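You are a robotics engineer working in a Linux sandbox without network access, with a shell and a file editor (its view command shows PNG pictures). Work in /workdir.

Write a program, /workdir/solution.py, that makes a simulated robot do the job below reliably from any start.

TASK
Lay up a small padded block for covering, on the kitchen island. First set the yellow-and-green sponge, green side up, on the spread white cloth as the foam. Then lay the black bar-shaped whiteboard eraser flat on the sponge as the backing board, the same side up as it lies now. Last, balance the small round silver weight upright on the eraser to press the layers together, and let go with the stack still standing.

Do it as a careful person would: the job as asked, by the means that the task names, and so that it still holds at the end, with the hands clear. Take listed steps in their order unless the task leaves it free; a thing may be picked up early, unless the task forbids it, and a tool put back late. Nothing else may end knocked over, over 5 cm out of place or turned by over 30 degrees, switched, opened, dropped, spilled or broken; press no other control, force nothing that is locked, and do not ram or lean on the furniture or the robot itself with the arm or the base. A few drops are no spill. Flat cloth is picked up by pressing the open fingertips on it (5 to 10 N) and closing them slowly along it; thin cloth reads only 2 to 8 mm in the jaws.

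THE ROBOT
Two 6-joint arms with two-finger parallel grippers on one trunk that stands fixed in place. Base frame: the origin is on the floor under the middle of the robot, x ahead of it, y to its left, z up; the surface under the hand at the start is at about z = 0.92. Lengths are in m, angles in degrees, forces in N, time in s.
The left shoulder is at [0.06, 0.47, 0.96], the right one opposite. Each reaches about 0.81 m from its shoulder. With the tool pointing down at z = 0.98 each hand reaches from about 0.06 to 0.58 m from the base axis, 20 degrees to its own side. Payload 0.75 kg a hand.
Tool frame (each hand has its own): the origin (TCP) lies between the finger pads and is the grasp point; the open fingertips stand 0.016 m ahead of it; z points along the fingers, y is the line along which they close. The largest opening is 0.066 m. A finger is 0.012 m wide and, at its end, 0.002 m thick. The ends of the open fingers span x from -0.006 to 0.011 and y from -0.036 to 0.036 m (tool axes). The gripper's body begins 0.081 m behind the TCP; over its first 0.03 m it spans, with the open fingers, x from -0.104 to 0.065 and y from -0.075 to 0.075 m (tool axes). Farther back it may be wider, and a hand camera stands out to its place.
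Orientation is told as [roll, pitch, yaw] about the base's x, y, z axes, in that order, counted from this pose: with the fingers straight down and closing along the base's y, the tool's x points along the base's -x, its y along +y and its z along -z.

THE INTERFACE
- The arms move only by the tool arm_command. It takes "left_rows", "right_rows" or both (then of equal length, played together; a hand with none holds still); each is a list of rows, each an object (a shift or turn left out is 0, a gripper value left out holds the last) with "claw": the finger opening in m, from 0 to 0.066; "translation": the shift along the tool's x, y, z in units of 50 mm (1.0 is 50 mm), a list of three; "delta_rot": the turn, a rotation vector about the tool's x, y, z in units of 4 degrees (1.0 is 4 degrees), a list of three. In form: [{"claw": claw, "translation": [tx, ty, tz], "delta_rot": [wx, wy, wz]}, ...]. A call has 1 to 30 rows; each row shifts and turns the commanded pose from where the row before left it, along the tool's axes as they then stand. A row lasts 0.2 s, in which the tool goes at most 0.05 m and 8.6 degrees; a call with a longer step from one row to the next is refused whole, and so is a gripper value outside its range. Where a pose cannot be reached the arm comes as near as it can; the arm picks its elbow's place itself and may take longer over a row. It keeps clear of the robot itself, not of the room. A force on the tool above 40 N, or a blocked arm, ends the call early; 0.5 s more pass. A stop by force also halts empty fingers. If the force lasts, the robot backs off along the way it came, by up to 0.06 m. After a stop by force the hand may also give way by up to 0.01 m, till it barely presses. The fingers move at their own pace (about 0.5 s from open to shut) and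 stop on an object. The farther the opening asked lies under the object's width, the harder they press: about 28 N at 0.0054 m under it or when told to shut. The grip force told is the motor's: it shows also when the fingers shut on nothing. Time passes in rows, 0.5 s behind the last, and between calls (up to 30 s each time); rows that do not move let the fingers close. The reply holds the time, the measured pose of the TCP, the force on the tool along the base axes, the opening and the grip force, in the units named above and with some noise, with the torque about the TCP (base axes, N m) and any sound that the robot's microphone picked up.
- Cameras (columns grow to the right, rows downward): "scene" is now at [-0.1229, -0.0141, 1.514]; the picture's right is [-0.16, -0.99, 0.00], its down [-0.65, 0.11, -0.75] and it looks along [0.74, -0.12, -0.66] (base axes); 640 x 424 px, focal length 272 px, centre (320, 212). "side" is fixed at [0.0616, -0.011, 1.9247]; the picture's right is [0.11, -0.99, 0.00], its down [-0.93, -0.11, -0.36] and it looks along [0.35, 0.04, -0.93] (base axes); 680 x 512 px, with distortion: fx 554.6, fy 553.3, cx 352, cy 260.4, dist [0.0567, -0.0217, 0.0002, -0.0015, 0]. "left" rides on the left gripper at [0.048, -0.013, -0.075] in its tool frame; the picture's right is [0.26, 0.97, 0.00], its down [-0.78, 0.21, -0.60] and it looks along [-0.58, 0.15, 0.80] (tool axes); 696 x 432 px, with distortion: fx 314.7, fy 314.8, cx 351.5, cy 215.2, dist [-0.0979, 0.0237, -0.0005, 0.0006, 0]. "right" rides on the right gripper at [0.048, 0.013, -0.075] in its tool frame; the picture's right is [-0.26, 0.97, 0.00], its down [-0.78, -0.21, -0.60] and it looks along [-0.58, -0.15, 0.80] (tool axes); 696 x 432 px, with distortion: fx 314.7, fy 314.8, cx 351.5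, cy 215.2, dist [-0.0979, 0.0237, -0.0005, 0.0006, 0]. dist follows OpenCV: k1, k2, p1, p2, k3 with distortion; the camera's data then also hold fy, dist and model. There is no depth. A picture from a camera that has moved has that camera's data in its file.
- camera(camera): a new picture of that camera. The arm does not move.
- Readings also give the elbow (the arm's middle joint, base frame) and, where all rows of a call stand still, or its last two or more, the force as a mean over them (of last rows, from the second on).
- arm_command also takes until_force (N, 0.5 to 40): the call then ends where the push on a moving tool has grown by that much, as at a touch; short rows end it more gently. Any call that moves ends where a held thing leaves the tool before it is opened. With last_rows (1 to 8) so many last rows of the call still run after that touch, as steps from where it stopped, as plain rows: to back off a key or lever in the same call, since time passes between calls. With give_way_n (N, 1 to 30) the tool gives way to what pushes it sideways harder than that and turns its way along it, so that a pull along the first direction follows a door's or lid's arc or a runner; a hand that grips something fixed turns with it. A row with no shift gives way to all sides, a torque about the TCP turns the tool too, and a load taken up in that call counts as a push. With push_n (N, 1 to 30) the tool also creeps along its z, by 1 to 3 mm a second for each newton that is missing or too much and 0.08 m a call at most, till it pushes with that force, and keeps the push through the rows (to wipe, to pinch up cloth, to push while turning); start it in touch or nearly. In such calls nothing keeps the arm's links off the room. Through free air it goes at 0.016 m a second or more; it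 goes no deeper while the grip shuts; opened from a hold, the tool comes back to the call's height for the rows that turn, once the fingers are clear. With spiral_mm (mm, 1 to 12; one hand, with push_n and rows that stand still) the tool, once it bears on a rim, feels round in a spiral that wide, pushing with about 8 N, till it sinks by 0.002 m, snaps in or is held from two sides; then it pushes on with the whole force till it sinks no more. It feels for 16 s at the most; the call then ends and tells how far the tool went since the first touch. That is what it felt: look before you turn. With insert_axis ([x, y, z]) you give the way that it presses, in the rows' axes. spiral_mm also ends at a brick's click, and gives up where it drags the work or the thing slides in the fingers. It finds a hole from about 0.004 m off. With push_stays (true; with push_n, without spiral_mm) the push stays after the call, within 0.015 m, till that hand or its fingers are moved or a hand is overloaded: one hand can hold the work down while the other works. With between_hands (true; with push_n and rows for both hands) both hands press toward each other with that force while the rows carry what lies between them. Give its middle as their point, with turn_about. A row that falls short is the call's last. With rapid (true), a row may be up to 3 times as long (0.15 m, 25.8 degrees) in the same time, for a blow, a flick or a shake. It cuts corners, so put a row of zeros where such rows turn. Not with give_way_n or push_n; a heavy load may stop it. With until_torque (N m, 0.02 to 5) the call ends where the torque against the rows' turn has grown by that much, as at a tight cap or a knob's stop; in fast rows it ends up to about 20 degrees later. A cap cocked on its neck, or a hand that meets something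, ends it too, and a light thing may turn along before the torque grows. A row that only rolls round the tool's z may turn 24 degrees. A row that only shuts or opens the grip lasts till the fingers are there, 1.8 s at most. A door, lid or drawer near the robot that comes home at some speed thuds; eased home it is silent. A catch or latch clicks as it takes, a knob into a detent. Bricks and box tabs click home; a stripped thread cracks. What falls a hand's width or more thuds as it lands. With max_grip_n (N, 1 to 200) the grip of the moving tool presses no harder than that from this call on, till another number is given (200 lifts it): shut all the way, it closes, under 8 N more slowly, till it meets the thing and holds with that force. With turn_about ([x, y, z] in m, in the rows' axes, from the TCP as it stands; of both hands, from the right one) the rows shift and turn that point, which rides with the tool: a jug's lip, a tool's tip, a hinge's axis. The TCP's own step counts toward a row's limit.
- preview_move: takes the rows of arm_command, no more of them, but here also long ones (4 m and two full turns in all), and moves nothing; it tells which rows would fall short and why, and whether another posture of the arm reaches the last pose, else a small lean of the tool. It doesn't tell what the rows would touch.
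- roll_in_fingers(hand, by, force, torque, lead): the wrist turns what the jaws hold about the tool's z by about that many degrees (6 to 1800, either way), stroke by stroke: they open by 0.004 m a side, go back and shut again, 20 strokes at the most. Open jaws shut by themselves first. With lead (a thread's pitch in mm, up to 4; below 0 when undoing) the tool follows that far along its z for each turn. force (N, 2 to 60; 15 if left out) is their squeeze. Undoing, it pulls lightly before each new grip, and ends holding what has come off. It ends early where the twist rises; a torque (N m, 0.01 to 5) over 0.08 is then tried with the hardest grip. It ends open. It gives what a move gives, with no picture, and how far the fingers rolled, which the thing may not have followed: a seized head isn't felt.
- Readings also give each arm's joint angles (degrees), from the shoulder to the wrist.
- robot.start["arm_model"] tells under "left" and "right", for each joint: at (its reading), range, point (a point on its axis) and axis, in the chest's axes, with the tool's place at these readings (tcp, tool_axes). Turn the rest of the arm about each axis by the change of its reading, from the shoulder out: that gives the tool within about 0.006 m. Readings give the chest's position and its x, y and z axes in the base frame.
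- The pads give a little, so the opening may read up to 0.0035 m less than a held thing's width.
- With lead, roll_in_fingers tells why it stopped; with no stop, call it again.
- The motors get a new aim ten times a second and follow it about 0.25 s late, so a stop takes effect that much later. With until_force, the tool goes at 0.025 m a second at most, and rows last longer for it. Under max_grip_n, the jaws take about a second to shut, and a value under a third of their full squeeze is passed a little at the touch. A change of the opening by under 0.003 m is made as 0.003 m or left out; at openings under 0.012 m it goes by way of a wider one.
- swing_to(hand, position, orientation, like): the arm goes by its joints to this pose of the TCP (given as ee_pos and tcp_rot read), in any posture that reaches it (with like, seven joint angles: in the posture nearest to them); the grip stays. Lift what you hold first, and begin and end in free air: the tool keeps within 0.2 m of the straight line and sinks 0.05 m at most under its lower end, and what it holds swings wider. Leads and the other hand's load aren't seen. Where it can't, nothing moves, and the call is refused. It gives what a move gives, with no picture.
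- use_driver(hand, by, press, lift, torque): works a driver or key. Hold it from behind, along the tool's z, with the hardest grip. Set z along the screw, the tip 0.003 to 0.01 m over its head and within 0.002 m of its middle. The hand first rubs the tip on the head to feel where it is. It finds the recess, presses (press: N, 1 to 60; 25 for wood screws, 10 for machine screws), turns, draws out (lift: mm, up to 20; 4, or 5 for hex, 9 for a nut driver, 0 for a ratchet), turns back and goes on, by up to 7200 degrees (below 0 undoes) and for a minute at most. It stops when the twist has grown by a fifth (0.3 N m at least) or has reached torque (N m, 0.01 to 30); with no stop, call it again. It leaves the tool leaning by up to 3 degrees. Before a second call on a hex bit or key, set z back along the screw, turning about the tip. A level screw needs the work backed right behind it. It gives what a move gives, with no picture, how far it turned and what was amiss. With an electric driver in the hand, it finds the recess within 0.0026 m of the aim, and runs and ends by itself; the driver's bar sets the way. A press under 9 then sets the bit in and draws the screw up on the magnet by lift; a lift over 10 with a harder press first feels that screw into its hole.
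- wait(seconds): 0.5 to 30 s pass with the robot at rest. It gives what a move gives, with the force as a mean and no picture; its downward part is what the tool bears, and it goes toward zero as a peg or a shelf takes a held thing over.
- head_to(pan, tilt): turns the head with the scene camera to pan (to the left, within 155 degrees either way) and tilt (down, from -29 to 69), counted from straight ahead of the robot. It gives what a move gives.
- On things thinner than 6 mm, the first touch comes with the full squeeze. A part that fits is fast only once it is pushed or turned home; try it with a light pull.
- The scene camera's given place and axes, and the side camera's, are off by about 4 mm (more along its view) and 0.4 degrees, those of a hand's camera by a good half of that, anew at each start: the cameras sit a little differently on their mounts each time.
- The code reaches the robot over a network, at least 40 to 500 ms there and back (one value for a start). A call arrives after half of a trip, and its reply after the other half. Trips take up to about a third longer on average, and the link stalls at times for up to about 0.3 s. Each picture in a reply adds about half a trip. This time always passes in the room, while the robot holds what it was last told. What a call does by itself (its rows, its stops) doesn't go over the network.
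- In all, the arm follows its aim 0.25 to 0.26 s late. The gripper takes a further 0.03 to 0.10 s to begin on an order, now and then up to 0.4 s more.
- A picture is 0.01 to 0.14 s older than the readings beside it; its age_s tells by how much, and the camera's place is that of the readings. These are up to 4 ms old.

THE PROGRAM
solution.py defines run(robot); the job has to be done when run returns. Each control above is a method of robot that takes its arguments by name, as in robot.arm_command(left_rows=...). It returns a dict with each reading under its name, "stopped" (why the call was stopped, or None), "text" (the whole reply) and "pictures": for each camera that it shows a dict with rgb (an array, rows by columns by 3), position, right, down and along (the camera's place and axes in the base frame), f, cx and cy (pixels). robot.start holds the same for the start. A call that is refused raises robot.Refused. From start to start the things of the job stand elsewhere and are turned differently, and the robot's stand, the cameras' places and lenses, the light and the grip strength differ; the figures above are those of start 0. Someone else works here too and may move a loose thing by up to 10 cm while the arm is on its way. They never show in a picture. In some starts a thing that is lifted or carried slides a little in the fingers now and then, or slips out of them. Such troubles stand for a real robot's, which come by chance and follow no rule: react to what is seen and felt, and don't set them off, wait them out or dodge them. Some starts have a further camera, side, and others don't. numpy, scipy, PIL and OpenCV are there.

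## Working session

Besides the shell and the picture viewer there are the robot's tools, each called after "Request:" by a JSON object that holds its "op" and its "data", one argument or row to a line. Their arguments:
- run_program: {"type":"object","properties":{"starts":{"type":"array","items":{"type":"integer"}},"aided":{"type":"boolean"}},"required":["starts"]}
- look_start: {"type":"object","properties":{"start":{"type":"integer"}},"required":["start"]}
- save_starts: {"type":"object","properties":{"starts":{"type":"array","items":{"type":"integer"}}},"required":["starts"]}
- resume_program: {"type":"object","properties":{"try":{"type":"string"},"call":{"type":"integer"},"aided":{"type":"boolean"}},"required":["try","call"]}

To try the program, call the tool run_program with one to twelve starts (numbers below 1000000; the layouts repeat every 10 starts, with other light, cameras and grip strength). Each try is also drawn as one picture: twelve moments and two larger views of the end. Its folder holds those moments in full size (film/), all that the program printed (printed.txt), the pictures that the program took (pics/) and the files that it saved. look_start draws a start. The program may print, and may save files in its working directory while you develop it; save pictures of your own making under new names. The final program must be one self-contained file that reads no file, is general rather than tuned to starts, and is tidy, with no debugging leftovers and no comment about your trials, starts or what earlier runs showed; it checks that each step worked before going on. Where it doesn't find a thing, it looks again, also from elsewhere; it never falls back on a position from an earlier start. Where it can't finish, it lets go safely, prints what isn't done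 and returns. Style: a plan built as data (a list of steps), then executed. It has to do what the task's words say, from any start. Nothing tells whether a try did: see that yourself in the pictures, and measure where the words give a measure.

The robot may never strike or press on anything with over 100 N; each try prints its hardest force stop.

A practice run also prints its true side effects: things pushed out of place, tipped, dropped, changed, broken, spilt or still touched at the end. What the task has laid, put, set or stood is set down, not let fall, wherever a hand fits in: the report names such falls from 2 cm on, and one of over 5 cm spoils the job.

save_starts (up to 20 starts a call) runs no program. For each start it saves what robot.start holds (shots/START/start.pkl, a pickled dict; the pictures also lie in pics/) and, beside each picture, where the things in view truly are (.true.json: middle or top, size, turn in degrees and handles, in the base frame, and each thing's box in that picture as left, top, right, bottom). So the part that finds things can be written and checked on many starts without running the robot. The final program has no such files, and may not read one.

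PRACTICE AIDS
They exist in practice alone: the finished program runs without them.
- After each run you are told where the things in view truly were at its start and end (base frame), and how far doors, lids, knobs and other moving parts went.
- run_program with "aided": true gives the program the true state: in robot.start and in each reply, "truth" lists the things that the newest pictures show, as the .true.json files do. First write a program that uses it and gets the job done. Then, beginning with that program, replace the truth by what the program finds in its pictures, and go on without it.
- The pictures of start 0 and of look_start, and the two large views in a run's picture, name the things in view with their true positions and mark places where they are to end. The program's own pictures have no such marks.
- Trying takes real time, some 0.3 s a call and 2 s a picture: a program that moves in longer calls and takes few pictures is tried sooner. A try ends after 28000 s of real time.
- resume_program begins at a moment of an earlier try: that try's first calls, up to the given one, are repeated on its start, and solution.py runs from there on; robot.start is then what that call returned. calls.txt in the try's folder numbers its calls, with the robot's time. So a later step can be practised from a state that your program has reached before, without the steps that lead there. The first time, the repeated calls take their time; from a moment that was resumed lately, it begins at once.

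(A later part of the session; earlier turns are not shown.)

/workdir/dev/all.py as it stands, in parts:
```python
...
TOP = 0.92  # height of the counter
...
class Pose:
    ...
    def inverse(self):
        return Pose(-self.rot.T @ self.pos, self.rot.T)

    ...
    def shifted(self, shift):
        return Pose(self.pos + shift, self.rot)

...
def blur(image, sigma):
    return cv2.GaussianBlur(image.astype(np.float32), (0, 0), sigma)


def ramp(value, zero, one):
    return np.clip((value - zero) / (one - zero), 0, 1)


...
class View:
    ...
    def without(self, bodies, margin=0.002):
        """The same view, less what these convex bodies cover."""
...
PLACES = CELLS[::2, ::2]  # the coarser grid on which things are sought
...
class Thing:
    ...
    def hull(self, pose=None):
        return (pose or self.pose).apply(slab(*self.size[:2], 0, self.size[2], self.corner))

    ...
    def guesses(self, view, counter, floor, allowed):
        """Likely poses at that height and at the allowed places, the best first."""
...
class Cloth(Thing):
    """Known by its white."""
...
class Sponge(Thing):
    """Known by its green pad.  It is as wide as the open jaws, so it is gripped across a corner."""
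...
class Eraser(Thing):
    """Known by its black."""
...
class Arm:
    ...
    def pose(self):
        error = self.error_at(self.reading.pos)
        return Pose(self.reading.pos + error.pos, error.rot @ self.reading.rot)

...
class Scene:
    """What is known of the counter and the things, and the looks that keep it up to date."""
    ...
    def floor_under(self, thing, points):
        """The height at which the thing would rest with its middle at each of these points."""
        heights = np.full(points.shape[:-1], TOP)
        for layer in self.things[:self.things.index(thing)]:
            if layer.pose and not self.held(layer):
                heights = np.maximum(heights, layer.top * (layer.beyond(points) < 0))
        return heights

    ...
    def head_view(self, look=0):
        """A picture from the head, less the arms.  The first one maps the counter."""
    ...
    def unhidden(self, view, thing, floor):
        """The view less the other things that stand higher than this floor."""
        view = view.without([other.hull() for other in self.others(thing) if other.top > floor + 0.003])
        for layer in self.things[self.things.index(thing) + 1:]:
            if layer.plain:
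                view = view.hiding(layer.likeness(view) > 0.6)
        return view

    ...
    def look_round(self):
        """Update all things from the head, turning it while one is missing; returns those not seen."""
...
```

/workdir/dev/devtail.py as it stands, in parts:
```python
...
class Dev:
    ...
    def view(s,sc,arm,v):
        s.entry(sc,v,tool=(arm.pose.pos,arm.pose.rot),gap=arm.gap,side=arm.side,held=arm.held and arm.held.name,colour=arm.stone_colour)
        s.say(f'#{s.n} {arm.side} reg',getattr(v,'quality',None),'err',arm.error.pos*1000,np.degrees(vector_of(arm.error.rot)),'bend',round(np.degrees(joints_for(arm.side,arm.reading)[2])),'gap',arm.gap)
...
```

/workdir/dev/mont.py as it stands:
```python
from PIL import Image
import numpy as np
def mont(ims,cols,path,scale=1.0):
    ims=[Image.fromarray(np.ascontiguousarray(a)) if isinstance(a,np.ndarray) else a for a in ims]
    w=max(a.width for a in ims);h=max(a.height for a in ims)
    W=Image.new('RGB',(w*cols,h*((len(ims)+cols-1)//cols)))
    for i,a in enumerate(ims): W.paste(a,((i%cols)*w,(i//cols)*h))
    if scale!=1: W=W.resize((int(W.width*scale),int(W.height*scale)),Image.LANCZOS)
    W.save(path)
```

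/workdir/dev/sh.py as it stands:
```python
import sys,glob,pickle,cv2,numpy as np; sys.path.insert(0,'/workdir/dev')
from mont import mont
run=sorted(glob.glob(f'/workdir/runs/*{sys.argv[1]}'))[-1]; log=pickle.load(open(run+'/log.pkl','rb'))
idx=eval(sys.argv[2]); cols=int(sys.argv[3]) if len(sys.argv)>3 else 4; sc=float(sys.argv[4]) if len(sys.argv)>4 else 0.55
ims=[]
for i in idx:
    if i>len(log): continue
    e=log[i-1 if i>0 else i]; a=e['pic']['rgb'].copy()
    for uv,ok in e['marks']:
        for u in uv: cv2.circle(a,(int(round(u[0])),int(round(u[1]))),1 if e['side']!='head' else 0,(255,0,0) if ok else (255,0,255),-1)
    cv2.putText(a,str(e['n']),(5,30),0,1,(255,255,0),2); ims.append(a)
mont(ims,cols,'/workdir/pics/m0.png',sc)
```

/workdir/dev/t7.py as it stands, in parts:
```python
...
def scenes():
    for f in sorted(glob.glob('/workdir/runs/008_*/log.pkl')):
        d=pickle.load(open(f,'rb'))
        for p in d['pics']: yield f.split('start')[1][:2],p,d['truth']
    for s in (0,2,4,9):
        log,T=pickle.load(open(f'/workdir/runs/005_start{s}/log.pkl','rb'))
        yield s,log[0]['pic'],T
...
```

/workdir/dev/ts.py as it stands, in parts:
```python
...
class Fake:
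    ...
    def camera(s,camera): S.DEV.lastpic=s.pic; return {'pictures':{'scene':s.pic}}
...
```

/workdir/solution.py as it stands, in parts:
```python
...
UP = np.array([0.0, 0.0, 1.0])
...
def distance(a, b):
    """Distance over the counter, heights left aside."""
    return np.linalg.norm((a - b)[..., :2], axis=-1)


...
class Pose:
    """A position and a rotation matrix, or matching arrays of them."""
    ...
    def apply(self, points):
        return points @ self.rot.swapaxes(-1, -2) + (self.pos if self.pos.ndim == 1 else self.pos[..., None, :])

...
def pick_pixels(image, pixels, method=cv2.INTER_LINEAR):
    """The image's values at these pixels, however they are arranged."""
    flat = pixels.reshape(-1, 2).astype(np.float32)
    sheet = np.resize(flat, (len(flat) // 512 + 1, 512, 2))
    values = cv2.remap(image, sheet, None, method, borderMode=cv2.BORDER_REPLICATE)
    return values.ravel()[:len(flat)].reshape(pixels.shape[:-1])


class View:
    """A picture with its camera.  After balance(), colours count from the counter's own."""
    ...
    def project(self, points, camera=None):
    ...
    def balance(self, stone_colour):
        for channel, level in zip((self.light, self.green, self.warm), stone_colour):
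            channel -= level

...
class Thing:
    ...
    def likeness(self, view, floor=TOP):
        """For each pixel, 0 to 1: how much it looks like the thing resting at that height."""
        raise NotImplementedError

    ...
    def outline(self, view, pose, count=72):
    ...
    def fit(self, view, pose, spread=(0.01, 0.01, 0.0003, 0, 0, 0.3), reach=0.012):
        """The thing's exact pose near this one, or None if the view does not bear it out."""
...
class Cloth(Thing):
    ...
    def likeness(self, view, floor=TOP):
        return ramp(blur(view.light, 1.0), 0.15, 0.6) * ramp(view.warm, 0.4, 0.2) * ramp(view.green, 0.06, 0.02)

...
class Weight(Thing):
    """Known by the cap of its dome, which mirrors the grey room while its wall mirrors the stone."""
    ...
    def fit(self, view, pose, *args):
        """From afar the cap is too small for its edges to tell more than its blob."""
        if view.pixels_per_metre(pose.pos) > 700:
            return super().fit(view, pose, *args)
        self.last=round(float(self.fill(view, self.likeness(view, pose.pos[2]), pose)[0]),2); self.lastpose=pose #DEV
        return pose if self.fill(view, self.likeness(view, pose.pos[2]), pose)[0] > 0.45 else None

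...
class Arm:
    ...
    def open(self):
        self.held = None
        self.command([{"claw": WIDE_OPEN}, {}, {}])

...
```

```bash
cd /workdir; sed -n '/LEG weight/,$p' runs/021_start2/dev.txt | cut -c1-140 | head -42; python dev/sh.py 021_start2 '[22,23,24,25,26,27]' 3 0.8
```

```text
LEG weight shift left cost 5.67 yaw/roll/tilt [  0.3   0.  -50. ] -> [ 20.   0. -50.] to [360.  60. 920.]
#22 left reg (211, 220) err [ 6.9  9.4 -4.7] [-1.3  2.3  0.2] bend 50 gap 0.0659
   confirm weight (0.76, 0.7, 1.0) [689.8 108.2 920. ] -30 dt [ 4.8 -0.8] 
#23 left reg (173, 178) err [ 7.  10.9 -5. ] [-1.3  2.4  0.4] bend 49 gap 0.0659
   confirm weight (0.67, 0.5, 1.0) None dt None 
   search weight (0.67, 0.5, 1.0) None dt None [0.49, 0.25, 0.23, 0.16]
   search weight (0.0, 0.11, 0.82) None dt None [0.49, 0.25, 0.23, 0.16]
   search weight (0.0, 0.21, 0.89) None dt None [0.49, 0.25, 0.23, 0.16]
   search weight (0.0, 0.05, 0.11) None dt None [0.49, 0.25, 0.23, 0.16]
PRINT Looking again: the weight is not where it was
#24 head 0
   confirm cloth (0.87, 0.84, 0.52) [536.8 -83.2 919.9] 7 dt [13.8 -1.2] 
   confirm sponge (0.71, 1.0, 0.16) [537.6 -85.2 924.9] 57 dt [ 9.6 -3.2] 
   confirm eraser (1.0, 0.99, 1.0) [539.4 -81.5 955.5] 54 dt [ 9.4 -0.5] 
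   search weight 0.23 None dt None [0.28, 0.2]
   search weight 0.19 None dt None [0.28, 0.2]
   search weight 0.37 None dt None [0.28]
   search weight 0.41 None dt None [0.37, 0.32, 0.31, 0.29]
   search weight 0.47 [576.  40. 920.] 0 dt [-109.  -69.] [0.37, 0.32, 0.31, 0.29]
LEG weight shift left cost 3.41 yaw/roll/tilt [ -6.3   0.  -35. ] -> [ -8.1   0.  -35. ] to [360.  60. 920.]
#25 left reg (216, 220) err [ 4.9 10.1 -2.6] [-1.5  2.3 -0.3] bend 54 gap 0.0659
   confirm weight (0.0, 0.01, 0.38) None dt None 
   search weight (0.0, 0.11, 0.41) None dt None [0.18, 0.17, 0.15, 0.15]
   search weight (0.0, 0.01, 1.0) None dt None [0.18, 0.17, 0.15, 0.15]
   search weight (0.0, 0.01, 1.0) None dt None [0.18, 0.17, 0.15, 0.15]
   search weight (0.0, 0.01, 1.0) None dt None [0.18, 0.17, 0.15, 0.15]
PRINT Looking again: the weight is not where it was
#26 head 0
   confirm cloth (0.87, 0.84, 0.52) [536.8 -83.2 919.9] 7 dt [13.8 -1.2] 
   confirm sponge (0.71, 1.0, 0.16) [537.7 -85.2 924.9] 57 dt [ 9.7 -3.2] 
   confirm eraser (1.0, 0.99, 1.0) [539.4 -81.5 955.5] 54 dt [ 9.4 -0.5] 
   search weight 0.23 None dt None [0.27, 0.2]
   search weight 0.19 None dt None [0.27, 0.2]
   search weight 0.39 None dt None [0.32]
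   search weight 0.27 None dt None [0.36, 0.36, 0.32, 0.28]
   search weight 0.16 None dt None [0.36, 0.36, 0.32, 0.28]
   search weight 0.48 [ 810. -437.  920.] 0 dt [ 125. -546.] [0.36, 0.36, 0.32, 0.28]
PRINT Looking again: neither arm can bring the weight to its place
#27 head 0
   confirm cloth (0.87, 0.84, 0.52) [536.9 -83.2 919.9] 7 dt [13.9 -1.2] 
   confirm sponge (0.72, 1.0, 0.16) [537.9 -85.  924.9] 56 dt [ 9.9 -3. ] 
   confirm eraser (1.0, 0.99, 1.0) [539.5 -81.5 955.5] 54 dt [ 9.5 -0.5] 
```

View /workdir/pics/m0.png

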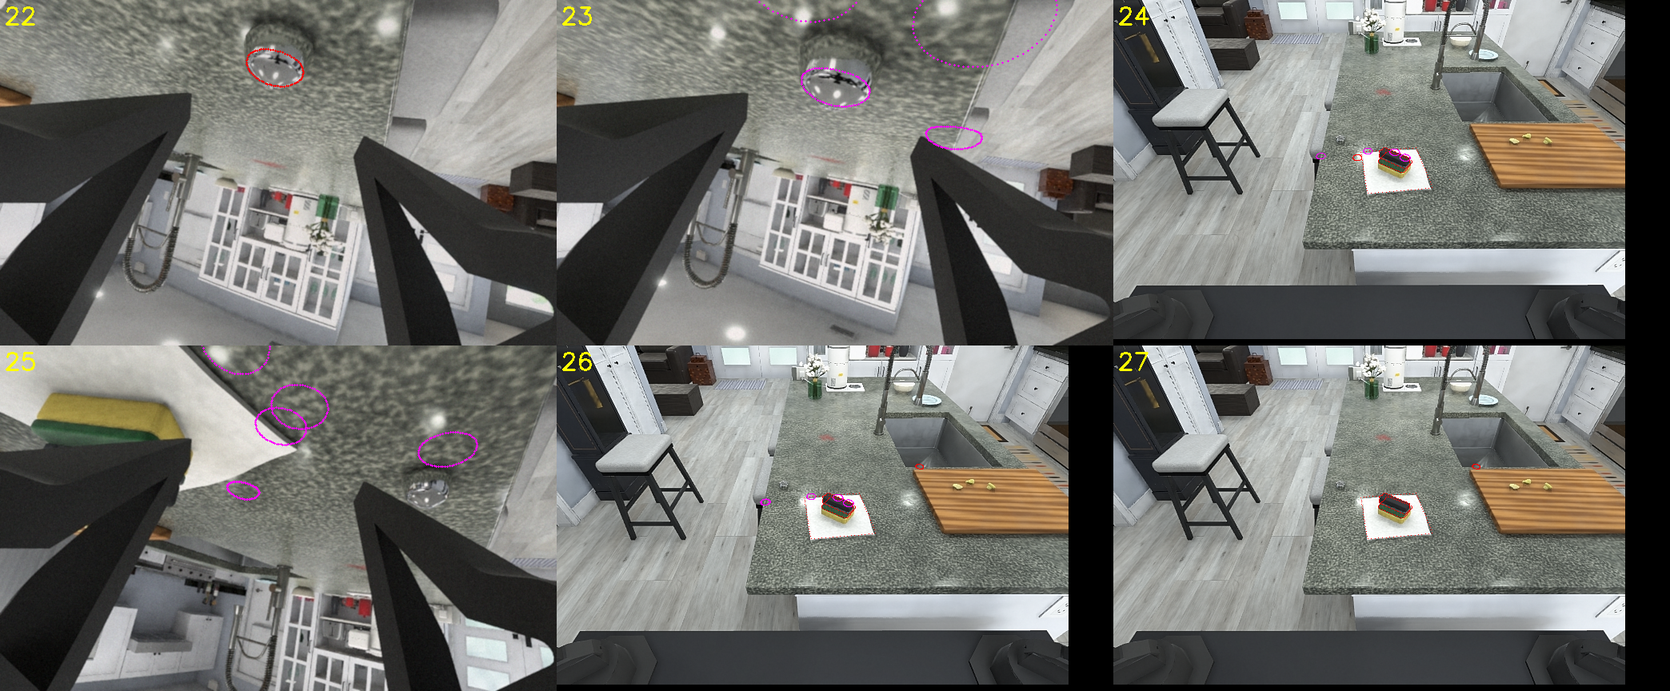

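```bash
cd /workdir; cat > dev/tw.py <<'E'
import sys,glob,pickle,numpy as np; sys.path.insert(0,'/workdir'); sys.path.insert(0,'/workdir/dev')
import solution as S
from solution import *
from mont import mont
print=S._print
def hand(e):
    v=View(e['pic']); v.camera=Pose(*e['camera']); v.balance(e['colour'])
    c=e['clear']; v.clear=(np.unpackbits(c)[:v.light.size].reshape(v.light.shape) if c.ndim==1 else c).astype(np.float32); return v
def cases(globs):
    for run in sorted(sum([glob.glob('/workdir/runs/'+g) for g in globs],[])):
        log=pickle.load(open(run+'/log.pkl','rb'))
        for e in log:
            if e['side']=='head' or 'weight' not in e['things'] or 'napkin weight' not in e['truth']: continue
            p=Pose(*e['things']['weight'])
            if distance(p.pos,np.array(e['truth']['napkin weight']['centre']))>0.025: continue
            if np.linalg.norm(p.pos-e['tool'][0])>0.12: continue
            yield run[-10:],e,p
if __name__=='__main__':
    W=Weight(); ims=[]; rows=[]
    for run,e,p in cases(sys.argv[1:]):
        if e['held'] or p.pos[2]>0.93: continue
        v=hand(e); q=W.fit(v,p); 
        rim=W.outline(v,W.lastpose)[0]; px=v.project(W.lastpose.apply(rim.mean(0)+0.6*(rim-rim.mean(0))))
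        g=np.median(pick_pixels(v.green,px)); rows.append((run,e['n'],W.last,round(float(g),3),np.round(e['colour'][1],3)))
        if W.last[0]<0.85:
            u=v.project(p.pos+0.015*UP).astype(int); sl=np.s_[max(u[1]-70,0):u[1]+70,max(u[0]-80,0):u[0]+80]
            a=e['pic']['rgb'][sl]; b=np.dstack([(W.likeness(v)[sl]*255).astype(np.uint8)]*3)
            c=np.dstack([np.clip(128-v.green[sl]*1500,0,255).astype(np.uint8)]*3)
            ims.append(np.hstack([a,b,c]))
    for r in rows:
        if r[2][0]<0.85: print(*r)
    print(len(rows),np.percentile([r[3] for r in rows],[0,10,50,90,100])*1000)
    mont(ims[:21],3,'/workdir/pics/m0.png',1.0)
E
python dev/tw.py '020_*' '021_*'
```

```text
020_start5 33 (0.75, 0.52, 1.0) -0.025 0.052
020_start7 33 (0.75, 0.65, 1.0) -0.031 0.035
021_start0 23 (0.83, 0.92, 1.0) -0.041 0.041
021_start0 24 (0.71, 0.87, 1.0) -0.039 0.039
021_start0 25 (0.58, 0.63, 1.0) -0.03 0.03
021_start0 30 (0.62, 0.85, 1.0) -0.039 0.039
021_start1 36 (0.78, 0.73, 1.0) -0.035 0.054
021_start2 22 (0.76, 0.7, 1.0) -0.031 0.037
021_start2 23 (0.67, 0.5, 1.0) -0.024 0.031
021_start3 37 (0.83, 0.7, 1.0) -0.034 0.013
021_start3 42 (0.83, 0.66, 1.0) -0.031 0.011
021_start3 47 (0.78, 0.71, 1.0) -0.035 0.019
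021_start4 27 (0.72, 0.73, 1.0) -0.034 0.02
021_start4 28 (0.74, 0.57, 1.0) -0.026 0.013
021_start4 29 (0.56, 0.33, 1.0) -0.017 0.005
021_start4 35 (0.5, 0.51, 1.0) -0.023 0.01
021_start4 44 (0.83, 0.59, 1.0) -0.028 0.046
021_start9 24 (0.72, 0.76, 1.0) -0.041 0.005
46 [-49.  -47.  -36.  -25.5 -17. ]
```

View /workdir/pics/m0.png

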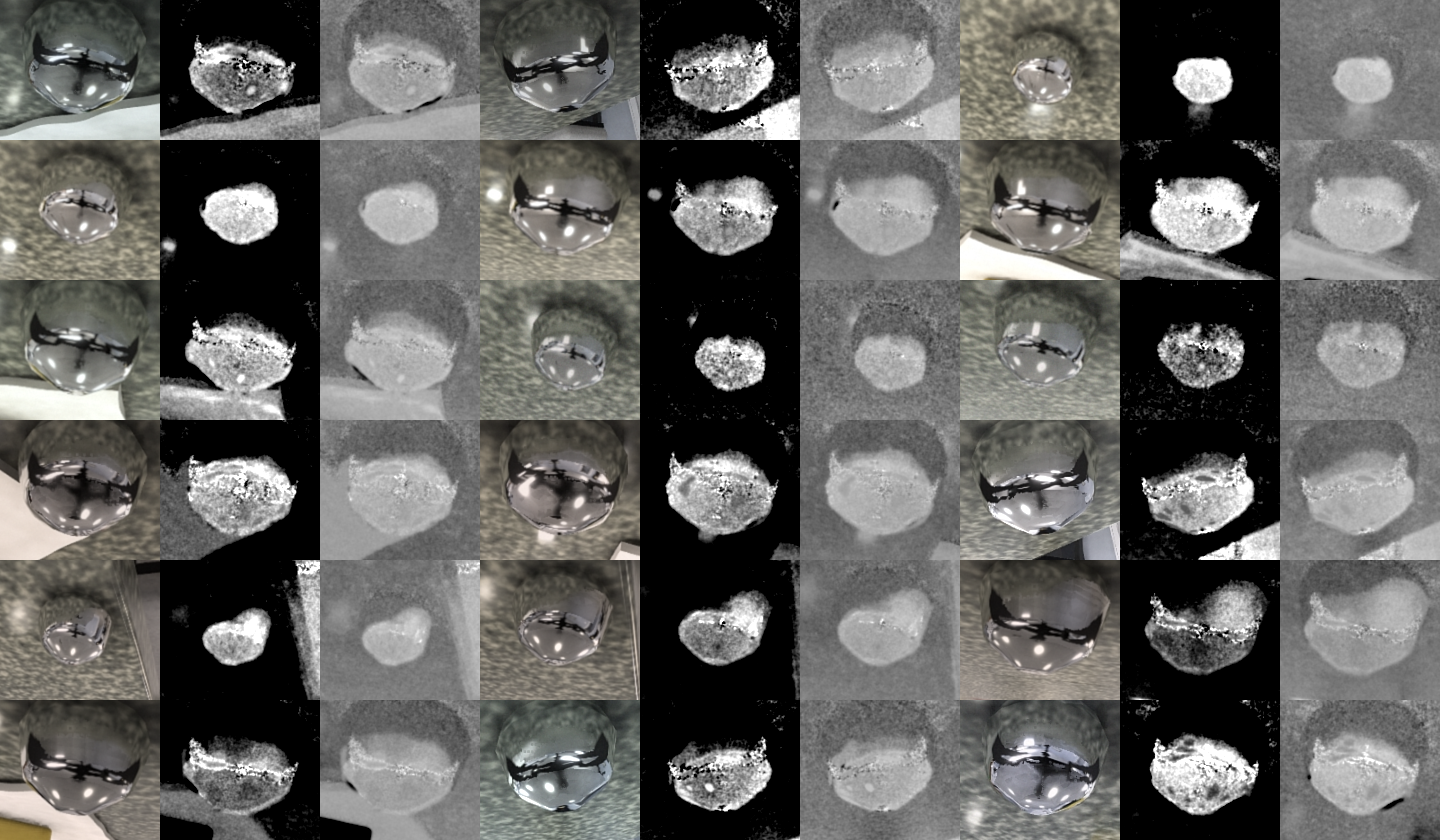

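```bash
cd /workdir; cat > dev/tw2.py <<'E'
from tw import *
import collections
data=[(run,e,p,hand(e)) for run,e,p in cases(['020_*','021_*']) if not e['held'] and p.pos[2]<0.93]
rng=np.random.default_rng(0)
class V(Weight):
    least_support=least_fill=-1; lo,hi,sig,far=-0.005,-0.045,0,False
    def likeness(s,view,floor=TOP): return ramp(blur(view.green,s.sig) if s.sig else view.green,s.lo,s.hi)
    def outline(s,view,pose,count=72):
        pts,al=super().outline(view,pose,count)
        if s.far and count==72 and not s.infill:
            eye=pose.inverse().apply(view.camera.pos); d=-eye[:2]/np.linalg.norm(eye[:2]); k=pts[:,:2]@d>-0.006
            return pts[k],al[k]
        return pts,al
    infill=False
    def fill(s,*a):
        s.infill=True; r=super().fill(*a); s.infill=False; return r
def test(**k):
    W=V(); W.__dict__.update(k); groups=collections.defaultdict(list); sup=[]; fills=[]; false=[]
    for run,e,p,v in data:
        t=np.array(e['truth']['napkin weight']['centre'])
        q=W.fit(v,p.shifted(np.append(rng.normal(0,.003,2),0)))
        groups[(run,e['side'],tuple(t.round(2)))].append((q.pos-t)[:2]*1000); sup.append(W.last[0]); fills.append(W.last[1])
        for a in (0,2,4):
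            g=p.shifted([.05*np.cos(a),.05*np.sin(a),0])
            vv=v.without([T().hull(Pose(*e['things'][T.name])) for T in (Cloth,Sponge,Eraser)])
            W.fit(vv,g)
            if W.last[2]>0.3 and distance(W.lastpose.pos,p.pos)>0.02: false.append(W.last[:2])
    dev=np.concatenate([np.linalg.norm(np.array(g)-np.median(g,0),axis=1) for g in groups.values() if len(g)>2])
    false=np.array(false); 
    print(k,'dev',np.percentile(dev,[50,90,100]),'sup',np.percentile(sup,[0,10,50])*100,'fill',np.percentile(fills,[0,10])*100,'false sup',np.sort(false[false[:,1]>0.3,0])[-3:]*100)
test(); test(lo=-0.002,hi=-0.032,sig=1.0); test(lo=0,hi=-0.03,sig=1.3); test(far=True); test(lo=-0.002,hi=-0.032,sig=1.0,far=True)
E
cd dev; python tw2.py
```

```text
{} dev [0.3 0.8 7.4] sup [50. 69. 89.] fill [33. 56.] false sup [33. 38. 38.]
{'lo': -0.002, 'hi': -0.032, 'sig': 1.0} dev [0.2 0.8 3.5] sup [33.  60.5 78. ] fill [58. 81.] false sup [35. 38. 39.]
{'lo': 0, 'hi': -0.03, 'sig': 1.3} dev [0.3 1.  4.7] sup [39. 57. 76.] fill [64.  86.5] false sup [35. 37. 40.]
{'far': True} dev [0.3 1.5 7.4] sup [58.  72.5 91.5] fill [32. 55.] false sup [ 0.  0. 15.]
{'lo': -0.002, 'hi': -0.032, 'sig': 1.0, 'far': True} dev [0.3 1.1 7.3] sup [47. 68. 90.] fill [52.  80.5] false sup [ 0.  0. 28.]
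```

```bash
cd /workdir; cat > dev/tw3.py <<'E'
from ts import *
from t7 import scenes
def all_heads():
    for s,p,T in scenes(): yield s,[(p,T)]
    for run in sorted(glob.glob('/workdir/runs/02[1-9]_*')):
        log=pickle.load(open(run+'/log.pkl','rb')); H=[(e['pic'],e['truth']) for e in log if e['side']=='head' and abs(e['pic']['along'][1])<0.05]
        yield run[-10:],H[:1]+H[1:][-4:]
true=[];false=[]
for s,pics in all_heads():
    r=Fake(); sc=Scene(r,[],[Cloth(),Sponge(),Eraser(),Weight()]); sc.HEAD_LOOKS=sc.HEAD_LOOKS[:1]; W=sc.things[-1]
    for pic,T in pics:
        r.pic=pic; W.pose=None; sc.look_round(); v=sc.head_view(); t=np.array(T['napkin weight']['centre'])
        floors=sc.floor_under(W,PLACES); hit=False
        for f in np.unique(floors):
            rest=sc.unhidden(v,W,f)
            for g,score in zip(W.guesses(rest,sc.counter,f,ndimage.maximum_filter(floors==f,5)),W.scores):
                W.fit(rest,g); row=(score,W.last,s,round(float(f),3),(g.pos[:2]*1000).round().tolist())
                if np.linalg.norm(g.pos+[0,0,.0135]-t)<0.025: true.append(row); hit=True
                else: false.append(row)
        if not hit: print('no true guess',s,t)
print('true',len(true),sorted(true)[:6],sorted(true,key=lambda r:r[1])[:4],sep='\n')
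print('on stack',[r[:2] for r in true if r[3]>0.93])
print('false',*sorted([r for r in false if r[1]>0.45])[::-1][:14],sep='\n')
E
cd dev; python tw3.py
```

```text
Traceback (most recent call last):
  File "/workdir/dev/tw3.py", line 21, in <module>
    print('true',len(true),sorted(true)[:6],sorted(true,key=lambda r:r[1])[:4],sep='\n')
                           ~~~~~~^^^^^^
TypeError: '<' not supported between instances of 'str' and 'int'
```

```bash
cd /workdir/dev; sed -i 's/row=(score,W.last,s,/row=(score,W.last,str(s),/' tw3.py; python tw3.py
```

```text
true
57
[(0.51, 0.58, '24', 0.92, [645.0, 154.0]), (0.59, 0.74, '24', 0.92, [651.0, 157.0]), (0.67, 0.98, '021_start1', 0.982, [585.0, 160.0]), (0.72, 0.73, '021_start4', 0.92, [654.0, 157.0]), (0.74, 0.79, '021_start9', 0.982, [573.0, 160.0]), (0.74, 0.88, '021_start3', 0.982, [543.0, -80.0])]
[(0.51, 0.58, '24', 0.92, [645.0, 154.0]), (0.81, 0.65, '021_start2', 0.92, [684.0, 106.0]), (0.83, 0.67, '2', 0.92, [684.0, 106.0]), (0.83, 0.67, '021_start2', 0.92, [684.0, 106.0])]
on stack [(0.85, 0.93), (0.67, 0.98), (0.74, 0.88), (0.8, 0.96), (0.74, 0.79)]
false
(0.59, 0.49, '021_start3', 0.92, [816.0, -419.0])
(0.57, 0.5, '021_start3', 0.92, [819.0, -425.0])
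(0.57, 0.47, '24', 0.92, [573.0, 178.0])
(0.55, 0.91, '021_start4', 0.925, [642.0, -155.0])
(0.55, 0.84, '25', 0.92, [786.0, -521.0])
(0.55, 0.46, '021_start3', 0.92, [819.0, -425.0])
(0.53, 0.88, '021_start4', 0.956, [603.0, -146.0])
(0.53, 0.86, '25', 0.92, [792.0, -524.0])
(0.47, 0.6, '22', 0.92, [810.0, -428.0])
(0.47, 0.57, '24', 0.92, [567.0, 181.0])
(0.46, 0.71, '29', 0.92, [849.0, -494.0])
(0.46, 0.67, '021_start3', 0.956, [585.0, -101.0])
(0.46, 0.51, '32', 0.92, [576.0, 184.0])
(0.44, 0.87, '25', 0.92, [570.0, -275.0])
```

```bash
cd /workdir; sed -n '/^#17/,$p' runs/021_start4/dev.txt | grep -v "confirm cloth\|confirm eraser\|reg (" | cut -c1-130 | head -64; python dev/sh.py 021_start4 '[18,19,20,30,31,32,33,34,35]' 3 0.7
```

```text
   held eraser (0.91, 1.0, 0.92) [-0.  0.  0.] [-0.  0. -0.]
   confirm sponge (0.89, 1.0, 0.12) [524.6 -80.9 925. ] 53 dt [-5.4  2.1] 
   miss [-2.  -0.3 15.8] 0.0
   held eraser (0.91, 1.0, 0.93) [ 0.2 -0.  -3.8] [-0.  -0.7 -0.4]
   confirm sponge (0.0, 0.12, 0.11) None dt None 
#19 head 0
   confirm sponge (0.0, 0.0, 0.16) None dt None 
PRINT Looking again: the sponge is not where it was
#20 head 0
   search cloth (0.82, 0.81, 0.4) [ 556.5 -131.   920. ] 79 dt [1.5 2. ] [0.58, 0.22, 0.22, 0.18]
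   confirm sponge (1.0, 1.0, 1.0) [ 559.5 -135.   924.9] 42 dt [-3.5  2. ] 
   confirm weight 0.67 [654. 157. 920.] 0 dt [-15.   9.] 
LEG eraser stack right cost 0.78 yaw/roll/tilt [102.8   0.1 -24.8] -> [  2.3   0.1 -24.6] to [ 558.2 -132.8  956. ]
   held eraser (0.93, 1.0, 0.94) [ 0.1 -0.1 -0.1] [ 0.2  0.4 -0. ]
   confirm sponge (1.0, 1.0, 0.11) [ 557.2 -134.3  925. ] 41 dt [-5.8  2.7] 
   miss [-10.8   1.3  30.2] 0.0
   held eraser (0.93, 1.0, 0.94) [-0.1  0.1  0.3] [ 0.1  0.1 -0.1]
   confirm sponge (1.0, 1.0, 0.12) [ 557.2 -134.8  925.1] 42 dt [-5.8  2.2] 
   miss [-0.6  0.7 11.5] 0.0
   held eraser (0.89, 1.0, 0.93) [-0.   0.  -0.2] [-0.1 -0.3  0. ]
   confirm sponge (0.95, 1.0, 0.12) [ 556.9 -135.   924.7] 42 dt [-6.1  2. ] 
   miss [ 1.6 -0.7  1.5] 0.0
#26 head 0
   confirm sponge (0.7, 0.99, 0.12) [ 558.2 -137.   925. ] 43 dt [-4.8 -0. ] 
   confirm weight 0.73 [654. 157. 920.] 0 dt [-15.   9.] 
LEG weight shift left cost 3.69 yaw/roll/tilt [ -2.8   0.  -40. ] -> [ 14.   0. -40.] to [420.  30. 920.]
   confirm weight (0.72, 0.73, 1.0) [660.2 151.4 920. ] -30 dt [-8.8  3.4] 
   confirm weight (0.74, 0.57, 1.0) [660.4 151.1 919.9] -30 dt [-8.6  3.1] 
   miss [ 0.1 -2.6  0.5] 0.1
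   confirm weight (0.57, 0.32, 1.0) None dt None 
   search weight (0.23, 0.32, 0.77) None dt None [0.18]
   miss [ 0.2 -0.6  0.6] 0.3
gap 0.0386 26.1
   held weight (0.68, 0.83, 1.0) None
   held weight (0.76, 0.85, 1.0) [ 7.4  0.4 -1.2] [0.3 7.7 0. ]
   miss [-14.7   3.7  31.5] 0.0
   held weight (0.75, 0.82, 1.0) [ 8.1  0.6 -1.4] [0.  7.1 0. ]
   miss [-2.4  0.6 14.5] 0.0
   held weight (0.72, 0.81, 1.0) [ 7.2  0.2 -1. ] [0.2 7.4 0. ]
   miss [-0.2 -1.1  9.6] 0.0
   held weight (0.46, 0.56, 0.99) None
   miss [ 2.7 -2.5  2.2] 0.0
   confirm weight (0.61, 0.54, 0.73) None dt None 
   confirm weight (0.96, 0.75, 1.0) [420.3  25.6 919.9] -40 dt [-6.7  2.6] 
#37 head 0
   confirm sponge (0.72, 0.99, 0.14) [ 557.9 -137.   925. ] 43 dt [-5.1 -0. ] 
   confirm weight 0.81 [420.3  25.6 920. ] -40 dt [-6.7  2.6] 
LEG weight stack right cost 0.70 yaw/roll/tilt [ 12.9   0.  -30. ] -> [  8.8   0.  -30. ] to [ 559.8 -132.4  982. ]
   confirm weight (0.94, 0.86, 1.0) [420.9  25.2 920. ] 65 dt [-6.1  2.2] 
   confirm weight (0.9, 0.79, 1.0) [420.9  25.5 920. ] 65 dt [-6.1  2.5] 
   miss [-0.6 -1.6 -1.4] 0.6
   confirm weight (0.89, 0.67, 1.0) [421.3  25.9 920. ] 65 dt [-5.7  2.9] 
   miss [-1.4  0.3  0.7] 0.2
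gap 0.0386 26.4
STOPPED stopped in row 8 (right hand): the held thing left the tool; the commanded pose is now the measured one
PRINT Looking again: the weight has slipped out of the fingers
#41 head 0
   confirm sponge (0.72, 0.99, 0.11) [ 558.3 -137.   925. ] 43 dt [-4.7 -0. ] 
   search weight 0.21 None dt None [0.18]
   search weight 0.72 [411.  16. 920.] 0 dt [-10.   1.] [0.85, 0.35, 0.35, 0.34]
LEG weight stack right cost 0.71 yaw/roll/tilt [  7.1   0.  -30. ] -> [  8.8   0.  -30. ] to [ 559.8 -132.4  982. ]
   confirm weight (0.93, 0.85, 1.0) [414.7  16.7 920.1] 60 dt [-6.3  1.7] 
   confirm weight (0.9, 0.79, 1.0) [414.7  16.7 920.2] 60 dt [-6.3  1.7] 
   miss [ 0.6 -0.6  1.3] 0.4
```

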